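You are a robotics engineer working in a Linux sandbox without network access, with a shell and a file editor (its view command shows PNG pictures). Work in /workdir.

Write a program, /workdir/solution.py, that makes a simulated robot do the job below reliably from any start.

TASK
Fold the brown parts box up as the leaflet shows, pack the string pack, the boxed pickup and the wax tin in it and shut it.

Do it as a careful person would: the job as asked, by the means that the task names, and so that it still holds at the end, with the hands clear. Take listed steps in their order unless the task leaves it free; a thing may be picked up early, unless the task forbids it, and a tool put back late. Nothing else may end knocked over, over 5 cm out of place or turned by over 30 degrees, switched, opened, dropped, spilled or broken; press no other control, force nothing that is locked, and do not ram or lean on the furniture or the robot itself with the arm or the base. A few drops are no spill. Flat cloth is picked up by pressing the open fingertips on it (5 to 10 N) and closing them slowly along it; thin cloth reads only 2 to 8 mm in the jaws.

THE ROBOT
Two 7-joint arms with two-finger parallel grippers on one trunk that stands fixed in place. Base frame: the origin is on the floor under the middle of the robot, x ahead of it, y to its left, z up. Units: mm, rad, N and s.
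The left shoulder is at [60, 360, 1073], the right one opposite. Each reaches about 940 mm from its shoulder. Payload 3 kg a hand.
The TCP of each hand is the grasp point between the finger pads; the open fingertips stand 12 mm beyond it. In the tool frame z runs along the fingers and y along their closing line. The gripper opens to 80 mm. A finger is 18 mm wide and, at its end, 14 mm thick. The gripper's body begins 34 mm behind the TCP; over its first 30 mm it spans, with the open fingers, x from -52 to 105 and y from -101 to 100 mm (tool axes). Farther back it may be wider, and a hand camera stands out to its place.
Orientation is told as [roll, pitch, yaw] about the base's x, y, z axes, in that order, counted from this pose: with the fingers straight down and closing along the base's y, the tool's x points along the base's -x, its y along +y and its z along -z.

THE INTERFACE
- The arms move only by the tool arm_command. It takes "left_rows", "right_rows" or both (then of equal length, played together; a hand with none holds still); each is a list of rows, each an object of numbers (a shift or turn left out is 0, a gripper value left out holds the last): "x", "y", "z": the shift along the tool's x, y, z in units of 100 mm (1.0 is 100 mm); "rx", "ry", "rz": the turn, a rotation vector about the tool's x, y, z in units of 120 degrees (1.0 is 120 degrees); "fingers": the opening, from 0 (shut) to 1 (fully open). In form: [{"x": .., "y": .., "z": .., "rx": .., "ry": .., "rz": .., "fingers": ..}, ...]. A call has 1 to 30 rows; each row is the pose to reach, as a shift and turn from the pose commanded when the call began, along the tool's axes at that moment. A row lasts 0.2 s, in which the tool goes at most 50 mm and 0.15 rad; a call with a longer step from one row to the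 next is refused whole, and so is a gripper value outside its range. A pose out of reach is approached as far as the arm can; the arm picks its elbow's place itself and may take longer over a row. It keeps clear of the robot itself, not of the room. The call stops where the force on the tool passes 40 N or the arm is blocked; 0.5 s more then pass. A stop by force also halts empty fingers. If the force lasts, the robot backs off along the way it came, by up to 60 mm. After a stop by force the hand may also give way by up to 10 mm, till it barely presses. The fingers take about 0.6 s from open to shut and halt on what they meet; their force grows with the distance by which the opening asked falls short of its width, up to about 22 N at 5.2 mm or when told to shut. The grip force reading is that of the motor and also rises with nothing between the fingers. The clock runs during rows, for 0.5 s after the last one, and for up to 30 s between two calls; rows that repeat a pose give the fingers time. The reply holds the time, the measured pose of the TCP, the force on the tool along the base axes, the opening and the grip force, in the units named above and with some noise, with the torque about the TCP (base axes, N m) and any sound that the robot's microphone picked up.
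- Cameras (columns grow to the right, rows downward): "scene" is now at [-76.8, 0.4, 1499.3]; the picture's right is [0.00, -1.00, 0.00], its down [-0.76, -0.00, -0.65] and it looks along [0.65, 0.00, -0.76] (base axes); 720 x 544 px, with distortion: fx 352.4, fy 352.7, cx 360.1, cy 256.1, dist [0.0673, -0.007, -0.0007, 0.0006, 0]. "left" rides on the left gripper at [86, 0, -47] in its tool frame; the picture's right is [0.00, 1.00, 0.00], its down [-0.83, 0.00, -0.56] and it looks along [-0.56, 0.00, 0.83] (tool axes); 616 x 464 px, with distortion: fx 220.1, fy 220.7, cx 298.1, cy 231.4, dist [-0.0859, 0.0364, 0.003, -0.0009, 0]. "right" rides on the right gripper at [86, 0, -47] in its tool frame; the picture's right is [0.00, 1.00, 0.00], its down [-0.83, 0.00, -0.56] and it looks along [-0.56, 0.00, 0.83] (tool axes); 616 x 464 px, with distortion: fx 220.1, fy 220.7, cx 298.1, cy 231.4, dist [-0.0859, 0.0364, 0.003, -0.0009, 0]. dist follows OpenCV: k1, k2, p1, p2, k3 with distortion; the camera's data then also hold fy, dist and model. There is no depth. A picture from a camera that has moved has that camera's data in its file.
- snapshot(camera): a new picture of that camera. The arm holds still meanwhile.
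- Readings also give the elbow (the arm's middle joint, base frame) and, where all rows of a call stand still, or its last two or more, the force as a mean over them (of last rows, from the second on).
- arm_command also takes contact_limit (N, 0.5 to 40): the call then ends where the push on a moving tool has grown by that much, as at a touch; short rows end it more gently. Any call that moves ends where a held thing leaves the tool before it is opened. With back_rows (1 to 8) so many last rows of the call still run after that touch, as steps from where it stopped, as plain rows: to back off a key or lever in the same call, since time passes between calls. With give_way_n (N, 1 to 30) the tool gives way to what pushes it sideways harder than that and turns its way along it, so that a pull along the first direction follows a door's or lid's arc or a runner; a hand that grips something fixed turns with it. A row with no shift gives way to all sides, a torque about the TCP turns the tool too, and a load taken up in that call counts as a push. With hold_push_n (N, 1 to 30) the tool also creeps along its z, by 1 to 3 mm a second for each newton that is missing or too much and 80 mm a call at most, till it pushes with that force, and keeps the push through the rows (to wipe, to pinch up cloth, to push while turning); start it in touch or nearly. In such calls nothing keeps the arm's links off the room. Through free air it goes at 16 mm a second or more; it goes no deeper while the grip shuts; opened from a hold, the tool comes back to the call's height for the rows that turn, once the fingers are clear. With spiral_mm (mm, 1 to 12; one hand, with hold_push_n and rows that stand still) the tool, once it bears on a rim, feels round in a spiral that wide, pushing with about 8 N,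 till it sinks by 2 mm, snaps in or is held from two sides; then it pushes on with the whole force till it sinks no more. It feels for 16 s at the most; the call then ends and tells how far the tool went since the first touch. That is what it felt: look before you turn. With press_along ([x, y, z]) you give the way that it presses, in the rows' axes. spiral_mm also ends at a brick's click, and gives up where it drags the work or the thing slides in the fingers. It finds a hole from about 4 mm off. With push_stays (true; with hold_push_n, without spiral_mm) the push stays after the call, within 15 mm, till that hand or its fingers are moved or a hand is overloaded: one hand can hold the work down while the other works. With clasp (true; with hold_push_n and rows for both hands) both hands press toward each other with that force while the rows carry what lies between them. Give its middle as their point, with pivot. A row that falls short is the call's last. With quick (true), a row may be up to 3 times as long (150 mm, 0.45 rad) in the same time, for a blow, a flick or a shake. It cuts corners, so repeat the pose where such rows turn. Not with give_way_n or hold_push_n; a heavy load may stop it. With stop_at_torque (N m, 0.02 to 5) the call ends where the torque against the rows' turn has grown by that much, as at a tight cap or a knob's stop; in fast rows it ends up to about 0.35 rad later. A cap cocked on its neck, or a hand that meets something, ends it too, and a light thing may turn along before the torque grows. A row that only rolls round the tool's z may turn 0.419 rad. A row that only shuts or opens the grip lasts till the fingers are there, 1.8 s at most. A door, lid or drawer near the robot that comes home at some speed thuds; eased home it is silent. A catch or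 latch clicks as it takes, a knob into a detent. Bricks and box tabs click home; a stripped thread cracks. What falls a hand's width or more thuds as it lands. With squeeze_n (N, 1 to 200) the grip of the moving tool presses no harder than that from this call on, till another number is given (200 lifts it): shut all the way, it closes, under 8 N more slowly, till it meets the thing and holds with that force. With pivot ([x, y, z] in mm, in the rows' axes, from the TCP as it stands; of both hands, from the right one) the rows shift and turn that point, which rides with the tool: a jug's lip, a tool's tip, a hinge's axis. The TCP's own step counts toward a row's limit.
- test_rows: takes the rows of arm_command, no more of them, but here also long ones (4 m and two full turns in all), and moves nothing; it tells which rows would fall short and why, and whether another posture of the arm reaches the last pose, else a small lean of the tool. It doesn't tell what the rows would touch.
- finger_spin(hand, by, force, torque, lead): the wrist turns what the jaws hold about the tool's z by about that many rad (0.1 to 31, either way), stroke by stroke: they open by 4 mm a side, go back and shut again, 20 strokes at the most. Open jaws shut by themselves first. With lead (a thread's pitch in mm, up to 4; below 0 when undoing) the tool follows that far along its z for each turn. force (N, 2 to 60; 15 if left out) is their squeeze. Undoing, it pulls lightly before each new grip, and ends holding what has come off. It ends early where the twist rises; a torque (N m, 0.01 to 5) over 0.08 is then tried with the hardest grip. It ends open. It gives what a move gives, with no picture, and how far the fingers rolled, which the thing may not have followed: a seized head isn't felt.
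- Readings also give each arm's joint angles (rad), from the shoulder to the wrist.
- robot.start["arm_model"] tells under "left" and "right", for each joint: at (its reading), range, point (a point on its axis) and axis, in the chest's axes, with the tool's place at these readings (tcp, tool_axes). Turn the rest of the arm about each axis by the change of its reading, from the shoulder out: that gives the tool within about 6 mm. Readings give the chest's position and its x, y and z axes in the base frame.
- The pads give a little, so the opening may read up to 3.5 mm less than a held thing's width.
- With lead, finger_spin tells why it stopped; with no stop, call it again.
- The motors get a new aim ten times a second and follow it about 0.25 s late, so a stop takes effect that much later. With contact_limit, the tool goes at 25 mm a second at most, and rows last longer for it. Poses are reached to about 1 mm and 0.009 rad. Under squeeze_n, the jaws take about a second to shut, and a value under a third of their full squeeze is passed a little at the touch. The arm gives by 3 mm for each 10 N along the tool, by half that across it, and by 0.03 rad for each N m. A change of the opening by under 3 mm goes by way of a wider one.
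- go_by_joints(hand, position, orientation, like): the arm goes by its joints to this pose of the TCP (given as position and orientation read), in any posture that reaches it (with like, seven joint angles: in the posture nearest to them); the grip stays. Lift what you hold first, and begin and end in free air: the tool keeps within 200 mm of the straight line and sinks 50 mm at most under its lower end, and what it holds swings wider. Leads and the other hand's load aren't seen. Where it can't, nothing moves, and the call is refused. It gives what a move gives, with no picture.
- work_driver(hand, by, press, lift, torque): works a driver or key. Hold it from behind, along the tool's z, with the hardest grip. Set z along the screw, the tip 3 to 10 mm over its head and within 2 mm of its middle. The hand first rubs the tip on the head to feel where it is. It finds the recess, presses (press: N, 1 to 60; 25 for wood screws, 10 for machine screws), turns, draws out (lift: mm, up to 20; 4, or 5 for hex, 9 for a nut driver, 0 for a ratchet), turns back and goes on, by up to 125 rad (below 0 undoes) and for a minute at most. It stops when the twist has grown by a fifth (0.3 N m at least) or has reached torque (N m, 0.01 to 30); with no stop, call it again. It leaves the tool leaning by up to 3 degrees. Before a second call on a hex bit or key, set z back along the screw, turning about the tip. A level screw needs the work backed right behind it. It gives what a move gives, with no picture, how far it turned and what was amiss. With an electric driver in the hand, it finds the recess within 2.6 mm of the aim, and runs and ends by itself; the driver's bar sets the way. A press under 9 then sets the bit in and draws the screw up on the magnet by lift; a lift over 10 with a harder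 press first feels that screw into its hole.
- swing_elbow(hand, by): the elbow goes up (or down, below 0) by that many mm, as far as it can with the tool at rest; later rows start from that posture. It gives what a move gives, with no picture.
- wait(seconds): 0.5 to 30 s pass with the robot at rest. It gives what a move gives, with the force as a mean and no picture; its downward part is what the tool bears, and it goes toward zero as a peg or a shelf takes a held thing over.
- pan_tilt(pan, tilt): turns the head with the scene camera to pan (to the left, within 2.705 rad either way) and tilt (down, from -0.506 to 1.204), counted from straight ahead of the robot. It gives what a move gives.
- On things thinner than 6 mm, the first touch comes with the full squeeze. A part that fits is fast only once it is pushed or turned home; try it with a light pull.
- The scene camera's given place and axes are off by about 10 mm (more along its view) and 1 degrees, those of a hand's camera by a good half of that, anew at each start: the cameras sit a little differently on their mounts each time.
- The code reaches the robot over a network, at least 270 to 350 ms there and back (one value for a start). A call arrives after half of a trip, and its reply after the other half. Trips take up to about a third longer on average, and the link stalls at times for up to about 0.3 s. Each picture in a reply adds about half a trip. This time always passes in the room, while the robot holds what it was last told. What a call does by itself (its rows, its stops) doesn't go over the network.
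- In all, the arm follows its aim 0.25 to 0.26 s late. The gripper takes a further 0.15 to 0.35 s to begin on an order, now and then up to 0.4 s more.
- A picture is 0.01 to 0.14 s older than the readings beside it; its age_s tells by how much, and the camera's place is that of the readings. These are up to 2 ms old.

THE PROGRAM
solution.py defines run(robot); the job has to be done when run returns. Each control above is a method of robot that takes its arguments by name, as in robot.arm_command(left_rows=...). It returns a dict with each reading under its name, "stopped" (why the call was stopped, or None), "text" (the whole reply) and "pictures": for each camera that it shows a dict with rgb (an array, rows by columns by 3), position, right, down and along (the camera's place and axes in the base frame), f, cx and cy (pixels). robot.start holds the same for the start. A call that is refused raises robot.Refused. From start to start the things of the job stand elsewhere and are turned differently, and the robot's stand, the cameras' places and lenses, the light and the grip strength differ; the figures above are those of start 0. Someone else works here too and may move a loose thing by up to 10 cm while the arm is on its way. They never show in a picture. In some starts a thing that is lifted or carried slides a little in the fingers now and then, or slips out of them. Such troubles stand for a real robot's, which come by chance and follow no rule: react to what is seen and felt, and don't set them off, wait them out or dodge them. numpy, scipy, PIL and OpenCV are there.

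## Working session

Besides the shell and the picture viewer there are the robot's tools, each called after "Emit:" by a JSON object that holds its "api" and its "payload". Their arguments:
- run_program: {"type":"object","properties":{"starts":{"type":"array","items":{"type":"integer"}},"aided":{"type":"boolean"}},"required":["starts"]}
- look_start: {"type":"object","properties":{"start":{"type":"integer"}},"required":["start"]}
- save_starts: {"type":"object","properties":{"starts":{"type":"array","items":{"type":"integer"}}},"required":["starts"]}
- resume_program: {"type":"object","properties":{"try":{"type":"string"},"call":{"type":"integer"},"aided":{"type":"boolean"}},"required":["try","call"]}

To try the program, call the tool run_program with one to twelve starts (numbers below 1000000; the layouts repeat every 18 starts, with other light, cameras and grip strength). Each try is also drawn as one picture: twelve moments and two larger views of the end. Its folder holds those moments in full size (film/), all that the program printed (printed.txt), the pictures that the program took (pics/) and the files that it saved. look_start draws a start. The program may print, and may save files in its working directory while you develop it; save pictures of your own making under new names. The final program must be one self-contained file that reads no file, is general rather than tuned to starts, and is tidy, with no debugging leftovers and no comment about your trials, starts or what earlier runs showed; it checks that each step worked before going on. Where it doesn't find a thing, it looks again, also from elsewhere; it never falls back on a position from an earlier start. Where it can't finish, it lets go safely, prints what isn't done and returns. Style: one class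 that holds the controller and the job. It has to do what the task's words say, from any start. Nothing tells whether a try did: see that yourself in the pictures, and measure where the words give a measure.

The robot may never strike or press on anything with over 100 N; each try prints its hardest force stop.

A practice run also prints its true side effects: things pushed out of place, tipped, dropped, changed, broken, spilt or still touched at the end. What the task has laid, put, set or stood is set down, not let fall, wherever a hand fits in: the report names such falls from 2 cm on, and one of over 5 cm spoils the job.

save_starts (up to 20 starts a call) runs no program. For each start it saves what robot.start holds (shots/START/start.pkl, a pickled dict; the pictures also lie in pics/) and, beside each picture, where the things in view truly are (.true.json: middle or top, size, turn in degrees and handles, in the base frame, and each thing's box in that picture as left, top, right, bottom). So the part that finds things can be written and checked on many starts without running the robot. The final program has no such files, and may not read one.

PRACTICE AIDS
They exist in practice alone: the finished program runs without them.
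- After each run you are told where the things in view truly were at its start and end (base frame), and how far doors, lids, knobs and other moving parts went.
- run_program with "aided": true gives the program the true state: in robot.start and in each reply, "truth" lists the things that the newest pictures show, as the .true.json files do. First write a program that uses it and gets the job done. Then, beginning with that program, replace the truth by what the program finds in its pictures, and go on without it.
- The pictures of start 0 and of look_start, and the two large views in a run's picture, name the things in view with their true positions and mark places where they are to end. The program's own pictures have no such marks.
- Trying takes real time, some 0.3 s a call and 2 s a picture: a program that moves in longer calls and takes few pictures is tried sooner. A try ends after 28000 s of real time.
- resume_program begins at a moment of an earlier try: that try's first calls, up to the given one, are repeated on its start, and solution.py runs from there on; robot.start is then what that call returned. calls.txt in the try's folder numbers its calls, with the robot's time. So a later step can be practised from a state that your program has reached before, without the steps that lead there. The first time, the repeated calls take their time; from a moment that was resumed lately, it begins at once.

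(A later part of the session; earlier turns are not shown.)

```bash
cd /workdir; cat src/p2_vision.py
```

```text
    # ---------------------------------------------------------------- seeing

    def solids(self, thing, state):
        """Corners (base frame) of the convex solids that make up the box or an item."""
        origin, axes = self.frame(thing, state)
        if thing in ITEMS:
            length, width, height = ITEMS[thing]
            ring = [(-1, -1), (1, -1), (1, 1), (-1, 1)]
            if length == width:
                ring = [(cos(a), sin(a)) for a in range(0, 360, 20)]
            return [vec(*[(a * length / 2, b * width / 2, z) for a, b in ring for z in (0, height)]) @ axes.T + origin]
        angles = {**state, 'floor': -tray_tilt(state)}
        placed, solids = {'table': (origin, axes)}, []
        for name, (parent, way, crease, outline) in PANELS.items():
            origin, axes = placed[parent]
            hinge = way * crease + UP * CARD / 2
            fold = turn(vec(way[1], -way[0], 0) * angles[name])
            placed[name] = origin, axes = origin + axes @ (hinge - fold @ hinge), axes @ fold
            solids.append(vec(*[(u, v, z) for u, v in outline for z in (0, CARD)]) @ axes.T + origin)
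        return solids

    def camera(self, view, state):
        """Place and axes of a picture's camera, corrected for how it sits on its mount."""
        error = vec(*[state[view['camera'], i] for i in range(6)])
        axes = np.transpose([view['right'], view['down'], view['along']])
        return view['position'] + axes @ error[:3], axes @ turn(error[3:])

    def on_table(self, eye, points, state):
        """Where the lines of sight through points meet the table's plane."""
        rays = points - eye
        return eye + rays * (state['table'] - eye[2]) / np.minimum(rays[..., 2:], -1e-3)

    def pixels(self, view, points):
        eye, axes = self.camera(view, self.state)
        rays = (points - eye) @ axes
        x, y = (rays[..., i] / np.maximum(rays[..., 2], 1e-3) for i in (0, 1))
        k1, k2, p1, p2, k3 = view.get('dist', np.zeros(5))
        r2 = np.minimum(x * x + y * y, 4)
        radial = 1 + r2 * (k1 + r2 * (k2 + r2 * k3))
        column = view['cx'] + view['f'] * (x * radial + 2 * p1 * x * y + p2 * (r2 + 2 * x * x))
        row = view['cy'] + view.get('fy', view['f']) * (y * radial + p1 * (r2 + 2 * y * y) + 2 * p2 * x * y)
        return np.where(r2[..., None] < 4, np.stack([column, row], -1), -99).astype(np.float32)

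    def sample(self, view, image, points):
        """Values of an image at a 2D array of base-frame points; NaN outside the picture."""
        return cv2.remap(image.astype(np.float32), self.pixels(view, points), None, cv2.INTER_LINEAR,
                         borderValue=(np.nan,) * 4)

    def grid(self, middle, reach):
        steps = np.arange(-reach, reach + 1, CELL)
        x, y = np.meshgrid(middle[0] + steps, middle[1] + steps)
        return np.stack([x, y, np.full_like(x, self.state['table'])], -1)

    def picture(self, camera):
        view = dict(self.robot.snapshot(camera=camera)['pictures'][camera], camera=camera)
        view['hands'] = [(*self.measured(hand), self.opening(hand)) for hand in HANDS]
        red, green, blue = np.moveaxis(np.log(view['rgb'].astype(np.float32) + 6), -1, 0)
        view['colour'] = np.stack([red - green, green - blue, (red + green + blue) / 3], -1)
        if camera not in self.bench_colour:
            middle = self.frame()[0] if camera in HANDS else vec(620, 100)
            seen = self.sample(view, view['colour'], self.grid(middle, 330)[::3, ::3]).reshape(-1, 3)
            seen = seen[np.isfinite(seen[:, 0])]
            hue = seen[:, 0] + seen[:, 1]
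            colour = np.median(seen[hue < np.percentile(hue, 93) - 0.25], 0)
            self.bench_colour[camera] = np.median(seen[np.abs(seen - colour)[:, :2].max(1) < 0.06], 0) * [1, 1, 0]
        view['colour'] -= self.bench_colour[camera]
        return view

    def likeness(self, view, thing):
        """How much each pixel has the colour of a thing, from 0 to 1."""
        if thing not in view:
            red, yellow, light = np.moveaxis(view['colour'], -1, 0)
            if thing == 'box':
                value = np.minimum((red + yellow - 0.21) / 0.2, (0.42 - red) / 0.1)
                value = np.minimum(value, (red + 0.02) / 0.1)
            elif thing == 'string pack':
                value = (red - np.interp(light, (4.5, 4.9), (0.42, 0.31))) / 0.12
            elif thing == 'wax tin':
                value = (-red - 0.22) / 0.2
            elif view['camera'] in HANDS:
                # Close up, the pickup's glossy black may flare, but it keeps a purplish tinge.
                purple, darkness = cv2.GaussianBlur(red - yellow, (0, 0), 1.3), np.percentile(light, 60) - light
                value = (purple - np.interp(darkness, (-0.1, 0.5), (0.075, 0.04))) / 0.06
                value = np.minimum(value, (0.25 - np.abs(red + yellow)) / 0.15)
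            else:
                around = cv2.morphologyEx(cv2.medianBlur(light.copy(), 5), cv2.MORPH_OPEN, np.ones((6, 6)))
                around = cv2.morphologyEx(around, cv2.MORPH_CLOSE, np.ones((61, 61)))
                value = np.minimum((around - light - 0.6) / 0.4, (0.22 - np.abs(red + yellow)) / 0.2)
                value = np.minimum(value, (red + 0.2) / 0.1)
            view[thing] = np.clip(value + 0.5, 0, 1)
        return view[thing]

    def cover(self, thing, view, state, grid):
        """The cells of a table map that a thing hides from a camera."""
        eye = self.camera(view, state)[0]
        mask = np.zeros(grid.shape[:2], np.uint8)
        for solid in self.solids(thing, state):
            cells = (self.on_table(eye, solid, state) - grid[0, 0])[:, :2] / CELL
            cv2.fillConvexPoly(mask, cv2.convexHull((16 * cells.clip(-999, 999)).astype(np.int32)), 1, shift=4)
        return mask

    def evidence(self, thing, view, grid):
        """A table map from 1 for a thing's colour to -1 for any other, with an item's lettering filled in."""
        evidence = np.nan_to_num(2 * self.sample(view, self.likeness(view, thing), grid) - 1)
        if thing in ITEMS:
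            hidden = self.hidden(view, grid.reshape(-1, 3)).reshape(evidence.shape)
            evidence[hidden] = -1
            evidence = cv2.morphologyEx(cv2.GaussianBlur(evidence, (3, 3), 0.7), cv2.MORPH_CLOSE,
                                        cv2.getStructuringElement(cv2.MORPH_ELLIPSE, (17, 17)))
            evidence[hidden] = 0
        return evidence

    def search(self, thing, view, middle, reach, yaws):
        """Puts a thing where its colour fills its outline best, within reach of a base-frame point."""
        size = 400 if thing == 'box' else 90
        grid, patch = self.grid(middle, reach + size), self.grid(middle, size)
        evidence = self.evidence(thing, view, grid)
        best = (-np.inf,)
        for yaw in yaws:
            place = {(thing, 'x'): middle[0], (thing, 'y'): middle[1], (thing, 'yaw'): yaw}
            inside = self.cover(thing, view, {**self.state, **place}, patch)
            rim = cv2.dilate(inside, np.ones((11, 11), np.uint8)) - inside
            template = (inside / inside.sum() - rim / rim.sum()).astype(np.float32)
            _, score, _, cell = cv2.minMaxLoc(cv2.matchTemplate(evidence, template, cv2.TM_CCORR))
            best = max(best, (score / 2, *(middle[:2] + CELL * vec(*cell) - reach), yaw))
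        self.state.update(zip([(thing, 'x'), (thing, 'y'), (thing, 'yaw')], best[1:]))
        return best[0]

    def scan(self, view, panels):
        """Tries each named crease through its range, so that a fold that failed is noticed."""
        grid = self.grid(self.frame()[0], 400)
        evidence = self.evidence('box', view, grid)
        for panel in panels:
            expected = self.state[panel]
            angles = np.r_[expected, np.arange(0, 120, 6)]
            scores = [(evidence * self.cover('box', view, {**self.state, panel: a}, grid)).sum() for a in angles]
            self.state[panel] = angles[np.argmax(scores - 0.8 * np.abs(angles - expected))]

    def hidden(self, view, points):
        """Which base-frame points lie behind a hand in a picture."""
        eye = self.camera(view, self.state)[0]
        samples = eye + (points - eye)[:, None] * np.linspace(0.2, 1, 40)[:, None] ** 2
        blocked = np.zeros(len(points), bool)
        for position, axes, opening in view['hands']:
            x, y, z = np.moveaxis((samples - position) @ axes, -1, 0)
            x, outside, back = np.abs(x), np.abs(y) - opening / 2, TIP - z
            fingers = (x < 15) & (outside > -4) & (outside < 18 + 0.35 * back) & (back > -4) & (back < 50)
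            body = (x < 38) & (np.abs(y) < 105) & (back > 42) & (back < 250)
            blocked |= (fingers | body).any(1)
        return blocked

    def edges(self, thing, view, span):
        """Pairs points on a thing's expected outline with where its colour ends, up to span pixels away."""
        eye, axes = self.camera(view, self.state)
        solids = self.solids(thing, self.state)
        corners = np.concatenate(solids)
        flat = self.on_table(eye, corners, self.state)
        ends, parts, hulls, first = [], [], [], 0
        for solid in solids:
            shadow = flat[first:first + len(solid), :2].astype(np.float32)
            hull = first + cv2.convexHull(shadow, returnPoints=False)[:, 0]
            hulls.append(np.c_[hull, np.roll(hull, -1)])
            first += len(solid)
            for pair in hulls[-1]:
                count = int(min(np.linalg.norm(flat[pair[0]] - flat[pair[1]]) / 4, 60))
                ends += [pair] * count
                parts += list((np.arange(count) + 0.5) / max(count, 1))

        def outward(pairs):
            normal = np.cross(flat[pairs[:, 1]] - flat[pairs[:, 0]], UP)
            return normal / np.maximum(np.linalg.norm(normal, axis=1, keepdims=True), 1e-9)

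        ends, parts = np.array(ends), np.array(parts)[:, None]
        points, normals = flat[ends[:, 0]] * (1 - parts) + flat[ends[:, 1]] * parts, outward(ends)
        at, beside, onward = (self.pixels(view, points + d) for d in (0, normals, np.cross(UP, normals)))
        (ax, ay), (bx, by) = (beside - at).T, (onward - at).T
        scale = np.maximum(np.abs(ax * by - ay * bx) / np.maximum(np.hypot(bx, by), 1e-6), 0.05)
        keep = ~self.hidden(view, corners[ends[:, 0]] * (1 - parts) + corners[ends[:, 1]] * parts)
        for gap in (0.2, 1.5, 3):
            probes = points + normals * gap / scale[:, None]
            for hull in hulls:
                keep &= (((probes[:, None] - flat[hull[:, 0]]) * outward(hull)).sum(-1) > 0).any(1)
        offsets = np.arange(-span - 2.75, span + 3, 0.5)
        lines = points[:, None] + (normals / scale[:, None])[:, None] * offsets[:, None]
        profile = self.sample(view, self.likeness(view, thing), lines)
        keep &= np.isfinite(profile).all(1)
        sums = np.lib.stride_tricks.sliding_window_view(np.nan_to_num(profile), 6, axis=1).sum(-1)
        within, beyond = sums[:, :-6], sums[:, 6:]
        middles = offsets[6:-5] - 0.25
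        pick = np.arange(len(points)), np.argmax(within - beyond - 0.05 * np.abs(middles), 1)
        found = keep & ((within - beyond)[pick] > 3.5)
        offset = middles[pick[1]] + ((within + beyond)[pick] - 6) / 2
        rays = (points + normals * (offset / scale)[:, None] - eye) @ axes
        return dict(view=view, ends=ends[found], parts=parts[found], rays=rays[found],
                    normals=(normals * scale[:, None])[found], expected=keep.sum())

    def misfit(self, thing, matches, state):
        """Distances in pixels between matched outline points and the edges that were seen."""
        corners = np.concatenate(self.solids(thing, state))
        errors = []
        for match in matches:
            eye, axes = self.camera(match['view'], state)
            ends = self.on_table(eye, corners, state)[match['ends']]
            model = ends[:, 0] * (1 - match['parts']) + ends[:, 1] * match['parts']
            seen = self.on_table(eye, eye + match['rays'] @ axes.T, state)
            errors.append(((seen - model) * match['normals']).sum(1) - state['edge bias'])
        return np.concatenate(errors)

    def fit(self, thing, views, freedom, spans=(9, 6, 4, 3)):
        """Adjusts a thing's place, and the values in {key: spread}, till its outline lies on the edges seen.

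        Returns the share of the outline that was found in its place.
        """
        freedom = {(thing, 'x'): 15, (thing, 'y'): 15, (thing, 'yaw'): 6, 'edge bias': 0.3, **freedom}
        keys, spread = list(freedom), vec(*freedom.values())
        self.state['edge bias'] = 0.0
        prior, change = vec(*[self.state[key] for key in keys]), np.zeros(len(keys))
        for span in spans:
            matches = [self.edges(thing, view, span) for view in views]
            error = self.misfit(thing, matches, self.state)
            if len(error) < 10:
                return 0.0
            slopes = np.transpose([self.misfit(thing, matches, {**self.state, key: self.state[key] + size / 100})
                                   - error for key, size in freedom.items()]) * 100
            for tolerance in (span / 2, span / 3, span / 5):
                weight = 0.5 / (1 + (error / tolerance) ** 2) ** 2
                step = -np.linalg.solve((slopes.T * weight) @ slopes + np.eye(len(keys)),
                                        (slopes.T * weight) @ error + change)
                change, error = change + step, error + slopes @ step
            self.state.update(zip(keys, prior + spread * change))
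        return (np.abs(error) < 1.5).sum() / sum(match['expected'] for match in matches)

    def look(self, hand, expected=None):
        """Finds the box anew with a hand's camera and measures the creases in {panel: expected angle}."""
        view = self.picture(hand)
        before = {**self.state, **(expected or {})}
        results = []
        for moved in (False, True):
            self.state = dict(before)
            if moved:
                self.search('box', view, self.frame()[0], 150, before['box', 'yaw'] + np.arange(-48, 49, 3))
            self.scan(view, expected or ())
            freedom = {panel: 2 for panel in PANELS if self.state[panel] > 5}
            results.append((self.fit('box', [view], {**freedom, **dict.fromkeys(expected or (), 8)}), self.state))
            if results[-1][0] > 0.65:
                break
        share, self.state = max(results, key=lambda result: result[0])
        if share < 0.4:
            self.state = before
            raise RuntimeError('the box is not seen where it should be')
        return view

    def inspect_box(self):
        """Measures every crease from high above."""
        self.hover('left', (-60, 50), (0, 0, 0), 320, grip=80)
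        if self.state['back wall'] < 60:
            creases = [panel for panel in PANELS if not panel.endswith(('floor', 'tab'))]
            self.look('left', {key: self.state[key] for key in ('rocked', *creases)})
        self.park('left')

    def find_blank(self):
        for pan in (0, 0.4, -0.4):
            self.reply = self.robot.pan_tilt(pan=pan, tilt=0.86)
            self.reply = self.robot.wait(seconds=0.5)
            view = self.picture('scene')
            self.search('box', view, vec(560, 0), 450, np.arange(-180, 180, 4))
            if self.fit('box', [view], {}) > 0.4:
                return view
        raise RuntimeError('the flat blank is not in sight')

    def learn_bench_colour(self, views):
        """Corrects each camera's colour of the table by what it shows right around the box."""
        grid, around = self.grid(self.frame()[0], 400), {}
        for view in views:
            distance = CELL * cv2.distanceTransform(1 - self.cover('box', view, self.state, grid), cv2.DIST_L2, 3)
            seen = self.sample(view, view['colour'], grid)[(distance > 15) & (distance < 50)]
            around.setdefault(view['camera'], []).extend(seen)
        errors = {camera: np.nanmedian(seen, 0) * [1, 1, 0] for camera, seen in around.items()}
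        for camera, error in errors.items():
            self.bench_colour[camera] += error
        for view in views:
            view['colour'] -= errors[view['camera']]
            view.pop('box', None)

    def view_from(self, hand, spot, height, yaw=0, lean=0):
        """A picture from above a base-frame spot, or from as near to it as the arm gets."""
        tool = tool_axes((yaw, lean * cos(yaw), lean * sin(yaw)))
        shoulder = vec(*self.arms[hand]['point'][0][:2], self.state['table'] + height)
        spot = vec(*spot[:2], shoulder[2])
        for _ in range(15):
            if self.inverse(hand, spot, tool)[1]:
                break
            spot += 0.04 * (shoulder - spot) * np.sign(np.linalg.norm(spot - shoulder) - 500)
        self.hover(hand, self.to_box(spot), attitude_of(self.frame()[1].T @ tool, hand), height, grip=80)
        return self.picture(hand)

    def survey(self):
        """Finds the flat blank, and from it the table's height and how the cameras sit on their mounts."""
        for hand in HANDS:
            self.park(hand, 0, grip=80)
        self.find_blank()
        views = []
        for hand, side in HANDS.items():
            for offset, height, yaw, lean in (((20, 60 * side), 280, 0, 22), ((0, 50 * side), 170, -85 * side, 0),
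                                              ((0, 0), 110, -150 * side, 0), ((-30, 0), 80, 0, 0)):
                origin, axes = self.frame()
                views.append(self.view_from(hand, origin + axes @ (50 * ALONG) + vec(*offset, 0), height, yaw, lean))
                if lean:
                    self.search('box', views[-1], origin, 150, self.state['box', 'yaw'] + np.arange(-48, 49, 2))
            if hand == 'left':
                self.move(hand, (vec(0, 30, 25), (0, -6, 0)))
                self.state['table'] += (self.touch(hand, -20) + corner((0, -6, 0), -UP))[2] - CARD
                self.let_go(hand)
            self.park(hand, 0)
        mounts = {(hand, i): spread for hand in HANDS for i, spread in enumerate((5, 5, 12, 0.7, 0.7, 0.7))}
        self.fit('box', views, mounts, spans=(18, 14, 10, 6))
        self.learn_bench_colour(views)
        self.fit('box', views, mounts, spans=(10, 6, 4, 3))
        shares = [self.fit('box', [view], FIXED, spans=(3,)) for view in views]
        self.log(f'survey {np.round(shares, 2).tolist()} {self.state["table"]:.2f}')  #DEV
        if min(shares) < 0.45:
            self.state.update(dict.fromkeys(mounts, 0.0))
            self.bench_colour.clear()
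            raise RuntimeError('the pictures of the blank do not agree')
        head = {('scene', i): spread for i, spread in enumerate((10, 10, 25, 1, 1, 1))}
        views = [self.picture('scene')]
        self.learn_bench_colour(views)
        self.fit('box', views, {**FIXED, **head}, spans=(16, 12, 8, 5, 3))
```

```bash
cd /workdir; cat src/p3_fold.py
```

```text
    # ---------------------------------------------------------------- ways of working the card

    def approach(self, hand, point, attitude, **options):
        """Goes over a point of the box, looks whether the box is still there, and goes down."""
        for _ in range(3):
            self.hover(hand, point, attitude, **options)
            self.look(hand)
            if np.linalg.norm((self.aimed_tip(hand) - point)[:2]) < 8:
                break
        self.move(hand, (vec(point[0], point[1], max(point[2], 75)), attitude))
        self.move_exactly(hand, point, contact_limit=8, step=5)

    def hold(self, hand, u, v, attitude, force=25, **options):
        """Presses the blank onto the table and keeps it so."""
        self.approach(hand, vec(u, v, 14), attitude, **options)
        self.press_down(hand, force)

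    def press_down(self, hand, force):
        self.touch(hand, -3, 4)
        self.stay(hand, 6, hold_push_n=force, push_stays=True, press_along=-UP)

    def hinge(self, panel, place):
        """For a panel whose parent lies flat: a point of its crease, the way it folds, and its depth."""
        _, way, crease, outline = PANELS[panel]
        depth = max(way[:2] @ point for point in outline) - crease
        return way * crease + np.abs(np.cross(way, UP)) * place, -way, depth

    def lift_edge(self, hand, panel, place, attitude, **options):
        """Gets a flat panel off the table: a fingertip pushes on its cut edge and swings it up briskly."""
        hinge, inward, depth = self.hinge(panel, place)
        start = hinge - inward * (depth + 5) - corner(attitude, inward - UP)
        for attempt in range(5):
            self.hover(hand, start, attitude, **options)
            self.look(hand, {panel: self.state[panel]})
            if self.state[panel] > 20:
                return
            self.move(hand, (start + 40 * UP, attitude))
            self.move_exactly(hand, start + 6 * UP, contact_limit=6, step=5)
            # Beyond the table's edge the fingertip would sink and push on the table instead.
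            if not self.move(hand, start - 2 * UP, contact_limit=2, step=1.2) or attempt % 2:
                self.move_exactly(hand, start + 1.2 * UP)
            self.stay(hand, 9, hold_push_n=12 + attempt, press_along=inward)
            self.log('push', hand)  #DEV
            pressed, radius = self.aimed_tip(hand), depth - 3
            self.move(hand, *[pressed + radius * (inward * (1 - cos(a)) + UP * sin(a)) for a in range(13, 79, 13)])
            self.log('arc', hand)  #DEV
            self.shift(hand, 3 * UP - inward * (0.8 * radius + 8), step=12)
            self.state[panel] = 35
        raise RuntimeError(f'the {panel} does not come off the table')

    def crease(self, hand, panel, place, attitude, end_attitude, angle, strokes=1, dwell=8):
        """Slips a fingertip under a lifted panel and bends it far over, as card springs back by a third."""
        hinge, inward, depth = self.hinge(panel, place)
        attitude, end_attitude, radius = vec(*attitude), vec(*end_attitude), 26

        def pushing(a):
            leaning = attitude + (end_attitude - attitude) * np.clip((a - 90) / 30, 0, 1)
            r = radius + (37 - radius) * np.clip((a - 90) / 60, 0, 1)
            point = hinge - inward * (r * cos(a) + 1.5 * sin(a)) + UP * (1.5 + r * sin(a) - 1.5 * cos(a))
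            return point - corner(leaning, inward - UP), leaning

        foot = hinge - corner(attitude, inward - UP)
        start = foot - inward * (depth + 3)
        self.move(hand, (start + 55 * UP, attitude))
        self.move_exactly(hand, start + 4 * UP, contact_limit=8, step=5)
        raising = [foot - inward * (depth * cos(a) + 1.5 * sin(a)) + UP * max(4, depth * (sin(a) - 1) + radius)
                   for a in range(30, 91, 15)]
        self.move(hand, *raising, step=6)
        for _ in range(strokes):
            self.move(hand, *map(pushing, np.linspace(90, angle, 8)), step=6, rest=dwell)
            self.log('fold', hand)  #DEV
            self.move(hand, *map(pushing, np.linspace(angle, 70, 7)), step=12)
        self.move(hand, (hinge - 40 * inward + 70 * UP, attitude), step=15)

    def fold_flat_panel(self, hand, panel, lift, press, angle, least, elbow=0.4, height=110, **options):
        """Lifts and creases a panel till it stands at `least` degrees by itself.

        `lift` and `press` give the place along the crease and the hand's attitudes for these two parts.
        """
        self.lift_edge(hand, panel, *lift, elbow=elbow, height=height)
        hinge = self.hinge(panel, press[0])[0]
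        for _ in range(3):
            self.crease(hand, panel, *press, angle, **options)
            self.move(hand, (hinge + 120 * UP, press[1]))
            self.look(hand, {panel: 0.66 * min(angle, 160) - 14})
            if self.state[panel] >= least:
                return
        raise RuntimeError(f'the {panel} does not stay up')

    # ---------------------------------------------------------------- the leaflet's steps

    def fold_near_side(self):
        for lean in (20, 16, 12, 8, 4):
            u, v, attitude = 74 - 1.2 * lean, 60 - lean, (0, lean, 18)
            if self.can_reach('left', vec(u, v, -5), attitude):
                break
        self.hold('left', u, v, attitude)
        self.fold_flat_panel('right', 'near side', (35, (0, 0, -12)), (-35, (0, 0, -18), (0, -10, -20)),
                             angle=150, least=65, strokes=2, dwell=4)

    def fold_far_side(self):
        self.park('left', -180)
        self.hold('right', -42, -20, (0, 0, -18))
        self.fold_flat_panel('left', 'far side', (-15, (-180, 0, 12)), (35, (-180, 0, 18), (-180, 10, 20)),
                             angle=150, least=65, strokes=2, dwell=4)

    def obstacles(self, views, grid):
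        """A table map of what is not bare table: things on it, its edges and what lies beyond them."""
        maps = []
        for view in views:
            colour = self.sample(view, cv2.GaussianBlur(view['colour'], (0, 0), 1.2), grid)
            slope = np.hypot(*np.gradient(colour[..., 2]))
            busy = ((slope > 0.04) | (np.abs(colour[..., :2]).max(-1) > 0.1)).astype(np.float32)
            busy[cv2.dilate(self.cover('box', view, self.state, grid), np.ones((9, 9), np.uint8)) > 0] = 0
            maps.append(np.where(np.isnan(slope), 1, busy))
        return np.min(maps, 0).astype(np.float32)

    def choose_workplace(self, views):
        """The place and turn for the blank where both arms work well and the table around it is free."""
        origin, yaw = self.frame()[0], self.state['box', 'yaw']
        middle, reach, size = vec(520, 25), 300, 400
        busy = self.obstacles(views, self.grid(middle, reach + size))
        patch = self.grid(vec(0, 0), size)
        places = self.grid(middle, reach)
        best = (np.inf,)
        for new_yaw in range(-8, 21, 4):
            u, v, _ = np.moveaxis(patch @ turn(new_yaw * UP), -1, 0)
            blank = (np.abs(u) < np.interp(v, (-205, -200, -135, -128, 125, 240, 255, 320, 325),
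                                           (-1, 80, 80, 131, 131, 120, 75, 60, -1)))
            fingers = (u > 0) & (u < 172) & (v > -130) & (v < 330)
            near_fingers = (u < 0) & (u > -150) & (v > -60) & (v < 230)
            room = (blank + 0.3 * fingers + 0.05 * near_fingers).astype(np.float32)
            cost = cv2.matchTemplate(busy, room, cv2.TM_CCORR) / 40 + ((new_yaw - 4) / 8) ** 2
            cost += ((places[..., 0] - middle[0]) / 90) ** 2 + ((places[..., 1] - middle[1]) / 35) ** 2
            cell = np.unravel_index(np.argmin(cost), cost.shape)
            best = min(best, (cost[cell], *places[cell][:2], new_yaw))
        return vec(*best[1:3], origin[2]), best[3] - yaw

    def square_up(self):
        """Takes the blank by its raised side and slides it in front of the robot."""
        views = [self.picture('scene'), self.view_from('right', vec(540, 0), 330, lean=25)]
        self.look('right', {'near side': 80})
        grip = vec(-82, 20, 22)
        self.approach('right', grip - 2 * ACROSS, (90, 0, 0), grip=40)
        place, swing = self.choose_workplace(views)
        self.log(f'workplace {place} {swing + self.state["box", "yaw"]:.0f}')  #DEV
        self.stay('right', 5, grip=0)
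        if not 0.5 < self.opening('right') < 6:
            raise RuntimeError('the near side is not between the fingers')
        self.move('right', (self.to_box(place) + turn(swing * UP) @ grip, (90 + swing, 0, 0)), step=15)
        self.stay('right', 3, grip=40)
        self.state.update({('box', 'x'): place[0], ('box', 'y'): place[1]})
        self.state['box', 'yaw'] += swing
        self.hover('right', (0, 0), (90, 0, 0), 150, grip=80)
        self.look('right', {'near side': 80})
        if np.linalg.norm(self.to_box(place)) > 20:
            raise RuntimeError('the blank did not come along')

    def fold_ear(self, hand, side, end):
        """Sweeps an ear inwards, low down and with the hand turning along so that it pushes squarely."""
        hinge = vec(81.5 * side, 68.3 * end, 14)

        def behind(angle, gap=0, rise=0):
            along, normal = vec(-side * sin(angle), end * cos(angle), 0), vec(side * cos(angle), end * sin(angle), 0)
            lean = 5 * np.clip((90 - angle) / 45, 0, 1) * normal[:2]
            return (hinge + along * (41 - angle / 48) + normal * (10 + gap) + rise * UP,
                    vec(-end * (angle if side < 0 else 180 - angle), *lean))

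        self.reach(hand, *behind(0, 24))
        self.move(hand, *map(behind, np.linspace(0, 145, 20)), step=12, rest=4)
        self.log('ear', hand)  #DEV
        self.move(hand, *map(behind, (128, 110, 92, 75)), behind(72, 3, 55), step=15)

    def pinch_back_ear(self, side):
        """Squeezes a back ear against its side, so that it stays square and cannot catch the back wall."""
        self.reach('left', vec(75 * side, 102, 12), (-90, 0, 0), grip=47)
        self.move('left', vec(75 * side, 40, 12), step=10)
        self.log('sweep', 'left')  #DEV
        self.move('left', (vec(71 * side, 40, 12), (-90, 0, 0), 27), (vec(76.5 * side, 40, 12), (-90, 0, 0), 13),
                  grip=47, step=1.4, rest=6)
        self.log('pinch', 'left')  #DEV
        self.move('left', vec(75 * side, 40, 12), grip=47, rest=3)
        self.move('left', vec(75 * side, 92, 12), vec(75 * side, 92, 70), step=15)

    def check_ears(self, hand, end, angle):
        ears = {f'{side} {end} ear': angle for side in SIDES}
        self.hover(hand, (0, 20 * HANDS[hand]), (-90 * HANDS[hand], 0, 0), grip=80)
        self.look(hand, {**ears, 'near side': 80, 'far side': 80})
        if min(self.state[ear] for ear in ears) < 50:
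            raise RuntimeError(f'a {end} ear still stands out')

    def fold_front_ears(self):
        self.hold('left', 0, 180, (-90, 0, 5), force=15, grip=80)
        for side in SIDES.values():
            self.fold_ear('right', side, -1)
        self.check_ears('right', 'front', 76)

    def fold_back_ears(self):
        self.hold('right', 0, -155, (90, 0, -5), force=20, grip=80)
        for side in SIDES.values():
            self.fold_ear('left', side, 1)
            self.pinch_back_ear(side)
        self.check_ears('left', 'back', 92)

    def on_inner_wall(self, front, inner, radius):
        """A point on the inner wall's outer face, for the angles of the front wall and of the bend above it."""
        return vec(0, -71.7 - 55.7 * cos(front) - radius * cos(front + inner) - 1.5 * sin(front + inner),
                   1.5 + 55.7 * sin(front) + radius * sin(front + inner) - 1.5 * cos(front + inner))

    def raise_front_wall(self):
        self.park('right', 90)
        self.hold('left', 0, 35, (-90, -4, 0))
        self.log('hold', 'left')  #DEV
        self.lift_edge('right', 'inner wall', 0, (90, -5, 0))
        attitude = (90, 0, -10)
        edge = corner(attitude, ALONG - UP)
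        self.move('right', (vec(0, -186, 50), attitude))
        self.move_exactly('right', vec(0, -186, 8), contact_limit=8, step=5)
        path = [vec(0, -167, 9), vec(0, -141, 7), self.on_inner_wall(8, 72, 8)]
        path += [self.on_inner_wall(angle, 62, 10) for angle in range(15, 86, 10)]
        self.move('right', *(path - edge), step=7, rest=3)
        self.log('front', 'right')  #DEV
        path = [self.on_inner_wall(60, 50, 10), self.on_inner_wall(35, 50, 10), vec(0, -150, 50), vec(0, -150, 110)]
        self.move('right', *(path - edge), step=12)
        self.look('right', {'front wall': 37, 'inner wall': 35})
        if self.state['front wall'] < 20:
            raise RuntimeError('the front wall did not come up')

    def straddling(self, front, angle, lean, outer):
        """The waypoint with one finger on the inner wall, `angle` below level, and the other at v = outer."""
        inner = self.on_inner_wall(front, 180 - front + angle, 30) + vec(0, 6.9, -5) * max(0, sin(angle))
        opening = (inner[1] - outer) / cos(lean)
        return inner - vec(0, cos(lean), sin(lean)) * opening / 2, vec(0, 0, -lean), opening

    def roll_inner_wall(self):
        """Rolls the inner wall over the ears between the open fingers."""
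        hand, attitude, self.clicks = 'right', (0, 0, -35), 0
        self.hold('left', 0, 170, (-90, 0, 8), force=17, grip=80)
        if self.rolled_before:
            path = [vec(0, -77.7 - 40 * cos(a), 1.5 + 40 * sin(a)) + 30 * vec(0, cos(35), sin(35))
                    for a in (45, 60, 80)]
            self.reach(hand, path[0] - 25 * ALONG, attitude, grip=60)
        else:
            path = [self.on_inner_wall(*at) - corner(attitude, ALONG, 40)
                    for at in ((30, 40, 35), (50, 40, 35), (70, 48, 37), (78, 60, 42))]
            self.reach(hand, path[0], attitude, grip=40)
        self.move(hand, *path, step=8, hard=True)
        self.log('F', hand)  #DEV
        for at in ((-20, 35), (-10, 35), (0, 30)):
            self.move(hand, self.straddling(80, *at, -86)[:2], grip=40, rest=2, hard=True)
            self.log(f'roll {at}', hand)  #DEV
        # A little sawing frees the wall from the tops of the ears.
        for _ in range(4):
            point = self.aimed_tip(hand) - 2 * UP
            self.move(hand, *[point - 4 * ALONG, point + 4 * ALONG] * 5, point, step=4, hard=True)
            self.log('dither', hand)  #DEV
        self.let_go('left')
        for at in ((20, 20, -80), (40, 10, -78), (55, 5, -77), (70, 0, -76), (80, 0, -75), (90, 0, -74)):
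            self.move(hand, self.straddling(87, *at), rest=3, hard=True)
            self.log(f'roll {at}', hand)  #DEV
        self.rolled_before = True

    def press_tabs_home(self):
        """Holds the tabs over their slots with a grip light enough to let them sink, and leans the palm on the wall."""
        hand = 'right'
        for squeeze in (5, 8, 4, 10, 5, 14):
            self.stay(hand, 4, grip=15, hard=True)
            self.move(hand, (vec(*self.aimed_tip(hand)[:2], 12), (0, 0, 0)), step=4, hard=True)
            self.stay(hand, 10, grip=0, squeeze_n=squeeze, hard=True)
            fine(self, 'pinch')  #DEV
            for push in (14, 23, 29, 29, 29):
                self.stay(hand, 10, hold_push_n=push, squeeze_n=min(squeeze, 6), hard=True)
                fine(self, f'squeeze {push}')  #DEV
                if self.clicks >= 2:
                    break
            self.stay(hand, 5, grip=14, squeeze_n=200, hard=True)
            for push in (20, 28):
                self.stay(hand, 8, hold_push_n=push, hard=True)
            fine(self, 'open')  #DEV
            if self.clicks >= 2:
                break
        self.shift(hand, 14 * UP, grip=30, rest=3)

    def lock_front_wall(self):
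        self.park('right', 0)
        if self.state['front wall'] < 80:
            self.roll_inner_wall()
        else:
            self.approach('right', vec(0, -68.3, 22), (0, 0, 0), grip=30)
        self.press_tabs_home()
        self.state.update({panel: 90.0 for panel in PANELS if panel.endswith(('side', 'front ear'))})
        self.state.update({'wall top': 88.0, 'inner wall': 92.0})
        self.hover('right', (0, -80), (0, 0, 0), 150, grip=80)
        self.look('right', {'front wall': 90})
        if self.state['front wall'] < 80 or self.clicks < 2:
            raise RuntimeError('the tabs are not in their slots')

    def on_front_wall(self, tilt, height=20.5):
        """The waypoint at which the fingers straddle the front wall of a tray that is tipped back."""
        point = vec(0, 71.8, 2.5) + turn(-tilt * ACROSS) @ vec(0, -140.1, height)
        return point, vec(0, 0, tilt)

    def look_at_tilt(self, hand):
        self.look(hand, {key: self.state[key] for key in ('rocked', 'back wall')})
        return tray_tilt(self.state)

    def tip_tray(self, *tilts):
        """Takes the tray by its front wall, tips it about its back edge to each tilt in turn, and lets go."""
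        self.hover('left', (0, -70), (0, 0, 0), 170, grip=30)
        tilt = self.look_at_tilt('left')
        self.move('left', self.on_front_wall(tilt, 80))
        self.move_exactly('left', *self.on_front_wall(tilt), contact_limit=8, step=5)
        self.stay('left', 8, grip=0, squeeze_n=9)
        self.log('pinched', 'left')  #DEV
        if not 4 < self.opening('left') < 16:
            self.stay('left', 4, grip=30, squeeze_n=200)
            raise RuntimeError('the front wall is not between the fingers')
        for begin, end in zip((tilt, *tilts), tilts):
            path = map(self.on_front_wall, np.linspace(begin, end, 2 + int(abs(end - begin) / 5)))
            self.move('left', *path, step=15, rest=10 if end > begin else 0)
            self.log('tipped', 'left')  #DEV
        self.stay('left', 4, grip=24, squeeze_n=200)

    def raise_back_wall(self):
        """Folds the tray over onto its back wall and leaves it leaning there, with the lid on the table."""
        self.tip_tray(90, 33)
        self.move('left', self.on_front_wall(33, 80), step=10)
        self.state.update({'rocked': 90, 'back wall': 33})
        self.hover('left', (0, -70), (0, 0, 0), 230, grip=80)
        self.look_at_tilt('left')
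        if self.state['back wall'] < 25:
            raise RuntimeError('the back wall did not stay up')

    def hold_lid(self, hand, u, v, attitude):
        """Presses the lid onto the table, by way of an arc in case the box has rocked forward."""
        arc = [vec(u, 71.8 + (v - 71.8) * cos(a), 14 + (v - 71.8) * sin(a)) for a in range(44, -1, -4)]
        self.hover(hand, arc[0], attitude, 170)
        self.look_at_tilt(hand)
        self.move(hand, *arc, step=12)
        self.press_down(hand, 25)
        self.log('held', hand)  #DEV
        self.state['rocked'] = 90

    def fold_near_wing(self):
        self.park('left', 0)
        self.hold_lid('left', 52, 236, (0, 25, 18))
        self.fold_flat_panel('right', 'near wing', (215, (0, 0, -12)), (215, (0, 0, -12), (0, -5, -12)),
                             angle=168, least=75, height=140)

    def fold_far_wing(self):
        self.park('left', -180)
        self.hold_lid('right', -45, 212, (0, -5, -18))
        self.fold_flat_panel('left', 'far wing', (222, (-180, 0, 17)), (230, (-180, 0, 18), (-180, 8, 20)),
                             angle=168, least=75, elbow=0.75)

    def crease_flap(self):
        """Bends the flap only part of the way: its spring against the inner wall is what keeps the lid shut."""
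        self.park('left', -90)
        self.hold_lid('right', 0, 134, (90, -4, 0))
        self.fold_flat_panel('left', 'flap', (0, (-90, -5, 0)), (0, (-90, 0, 0), (-90, 0, 0)),
                             angle=93, least=35, dwell=2)

    def set_tray_down(self):
        """Lowers the tray onto its floor and presses the front wall home once more."""
        self.park('left', 0)
        self.tip_tray(0)
        self.move('left', vec(0, -68.3, 12), step=4)
        self.touch('left', 2, 4)
        self.stay('left', 12, hold_push_n=30)
        self.log('palm', 'left')  #DEV
        self.let_go('left')
        self.state['rocked'] = 0
        self.hover('left', (0, -70), (0, 0, 0), 230, grip=80)
        if self.look_at_tilt('left') > 10:
            raise RuntimeError('the tray does not stay on its floor')
        self.state['rocked'] = 0
```

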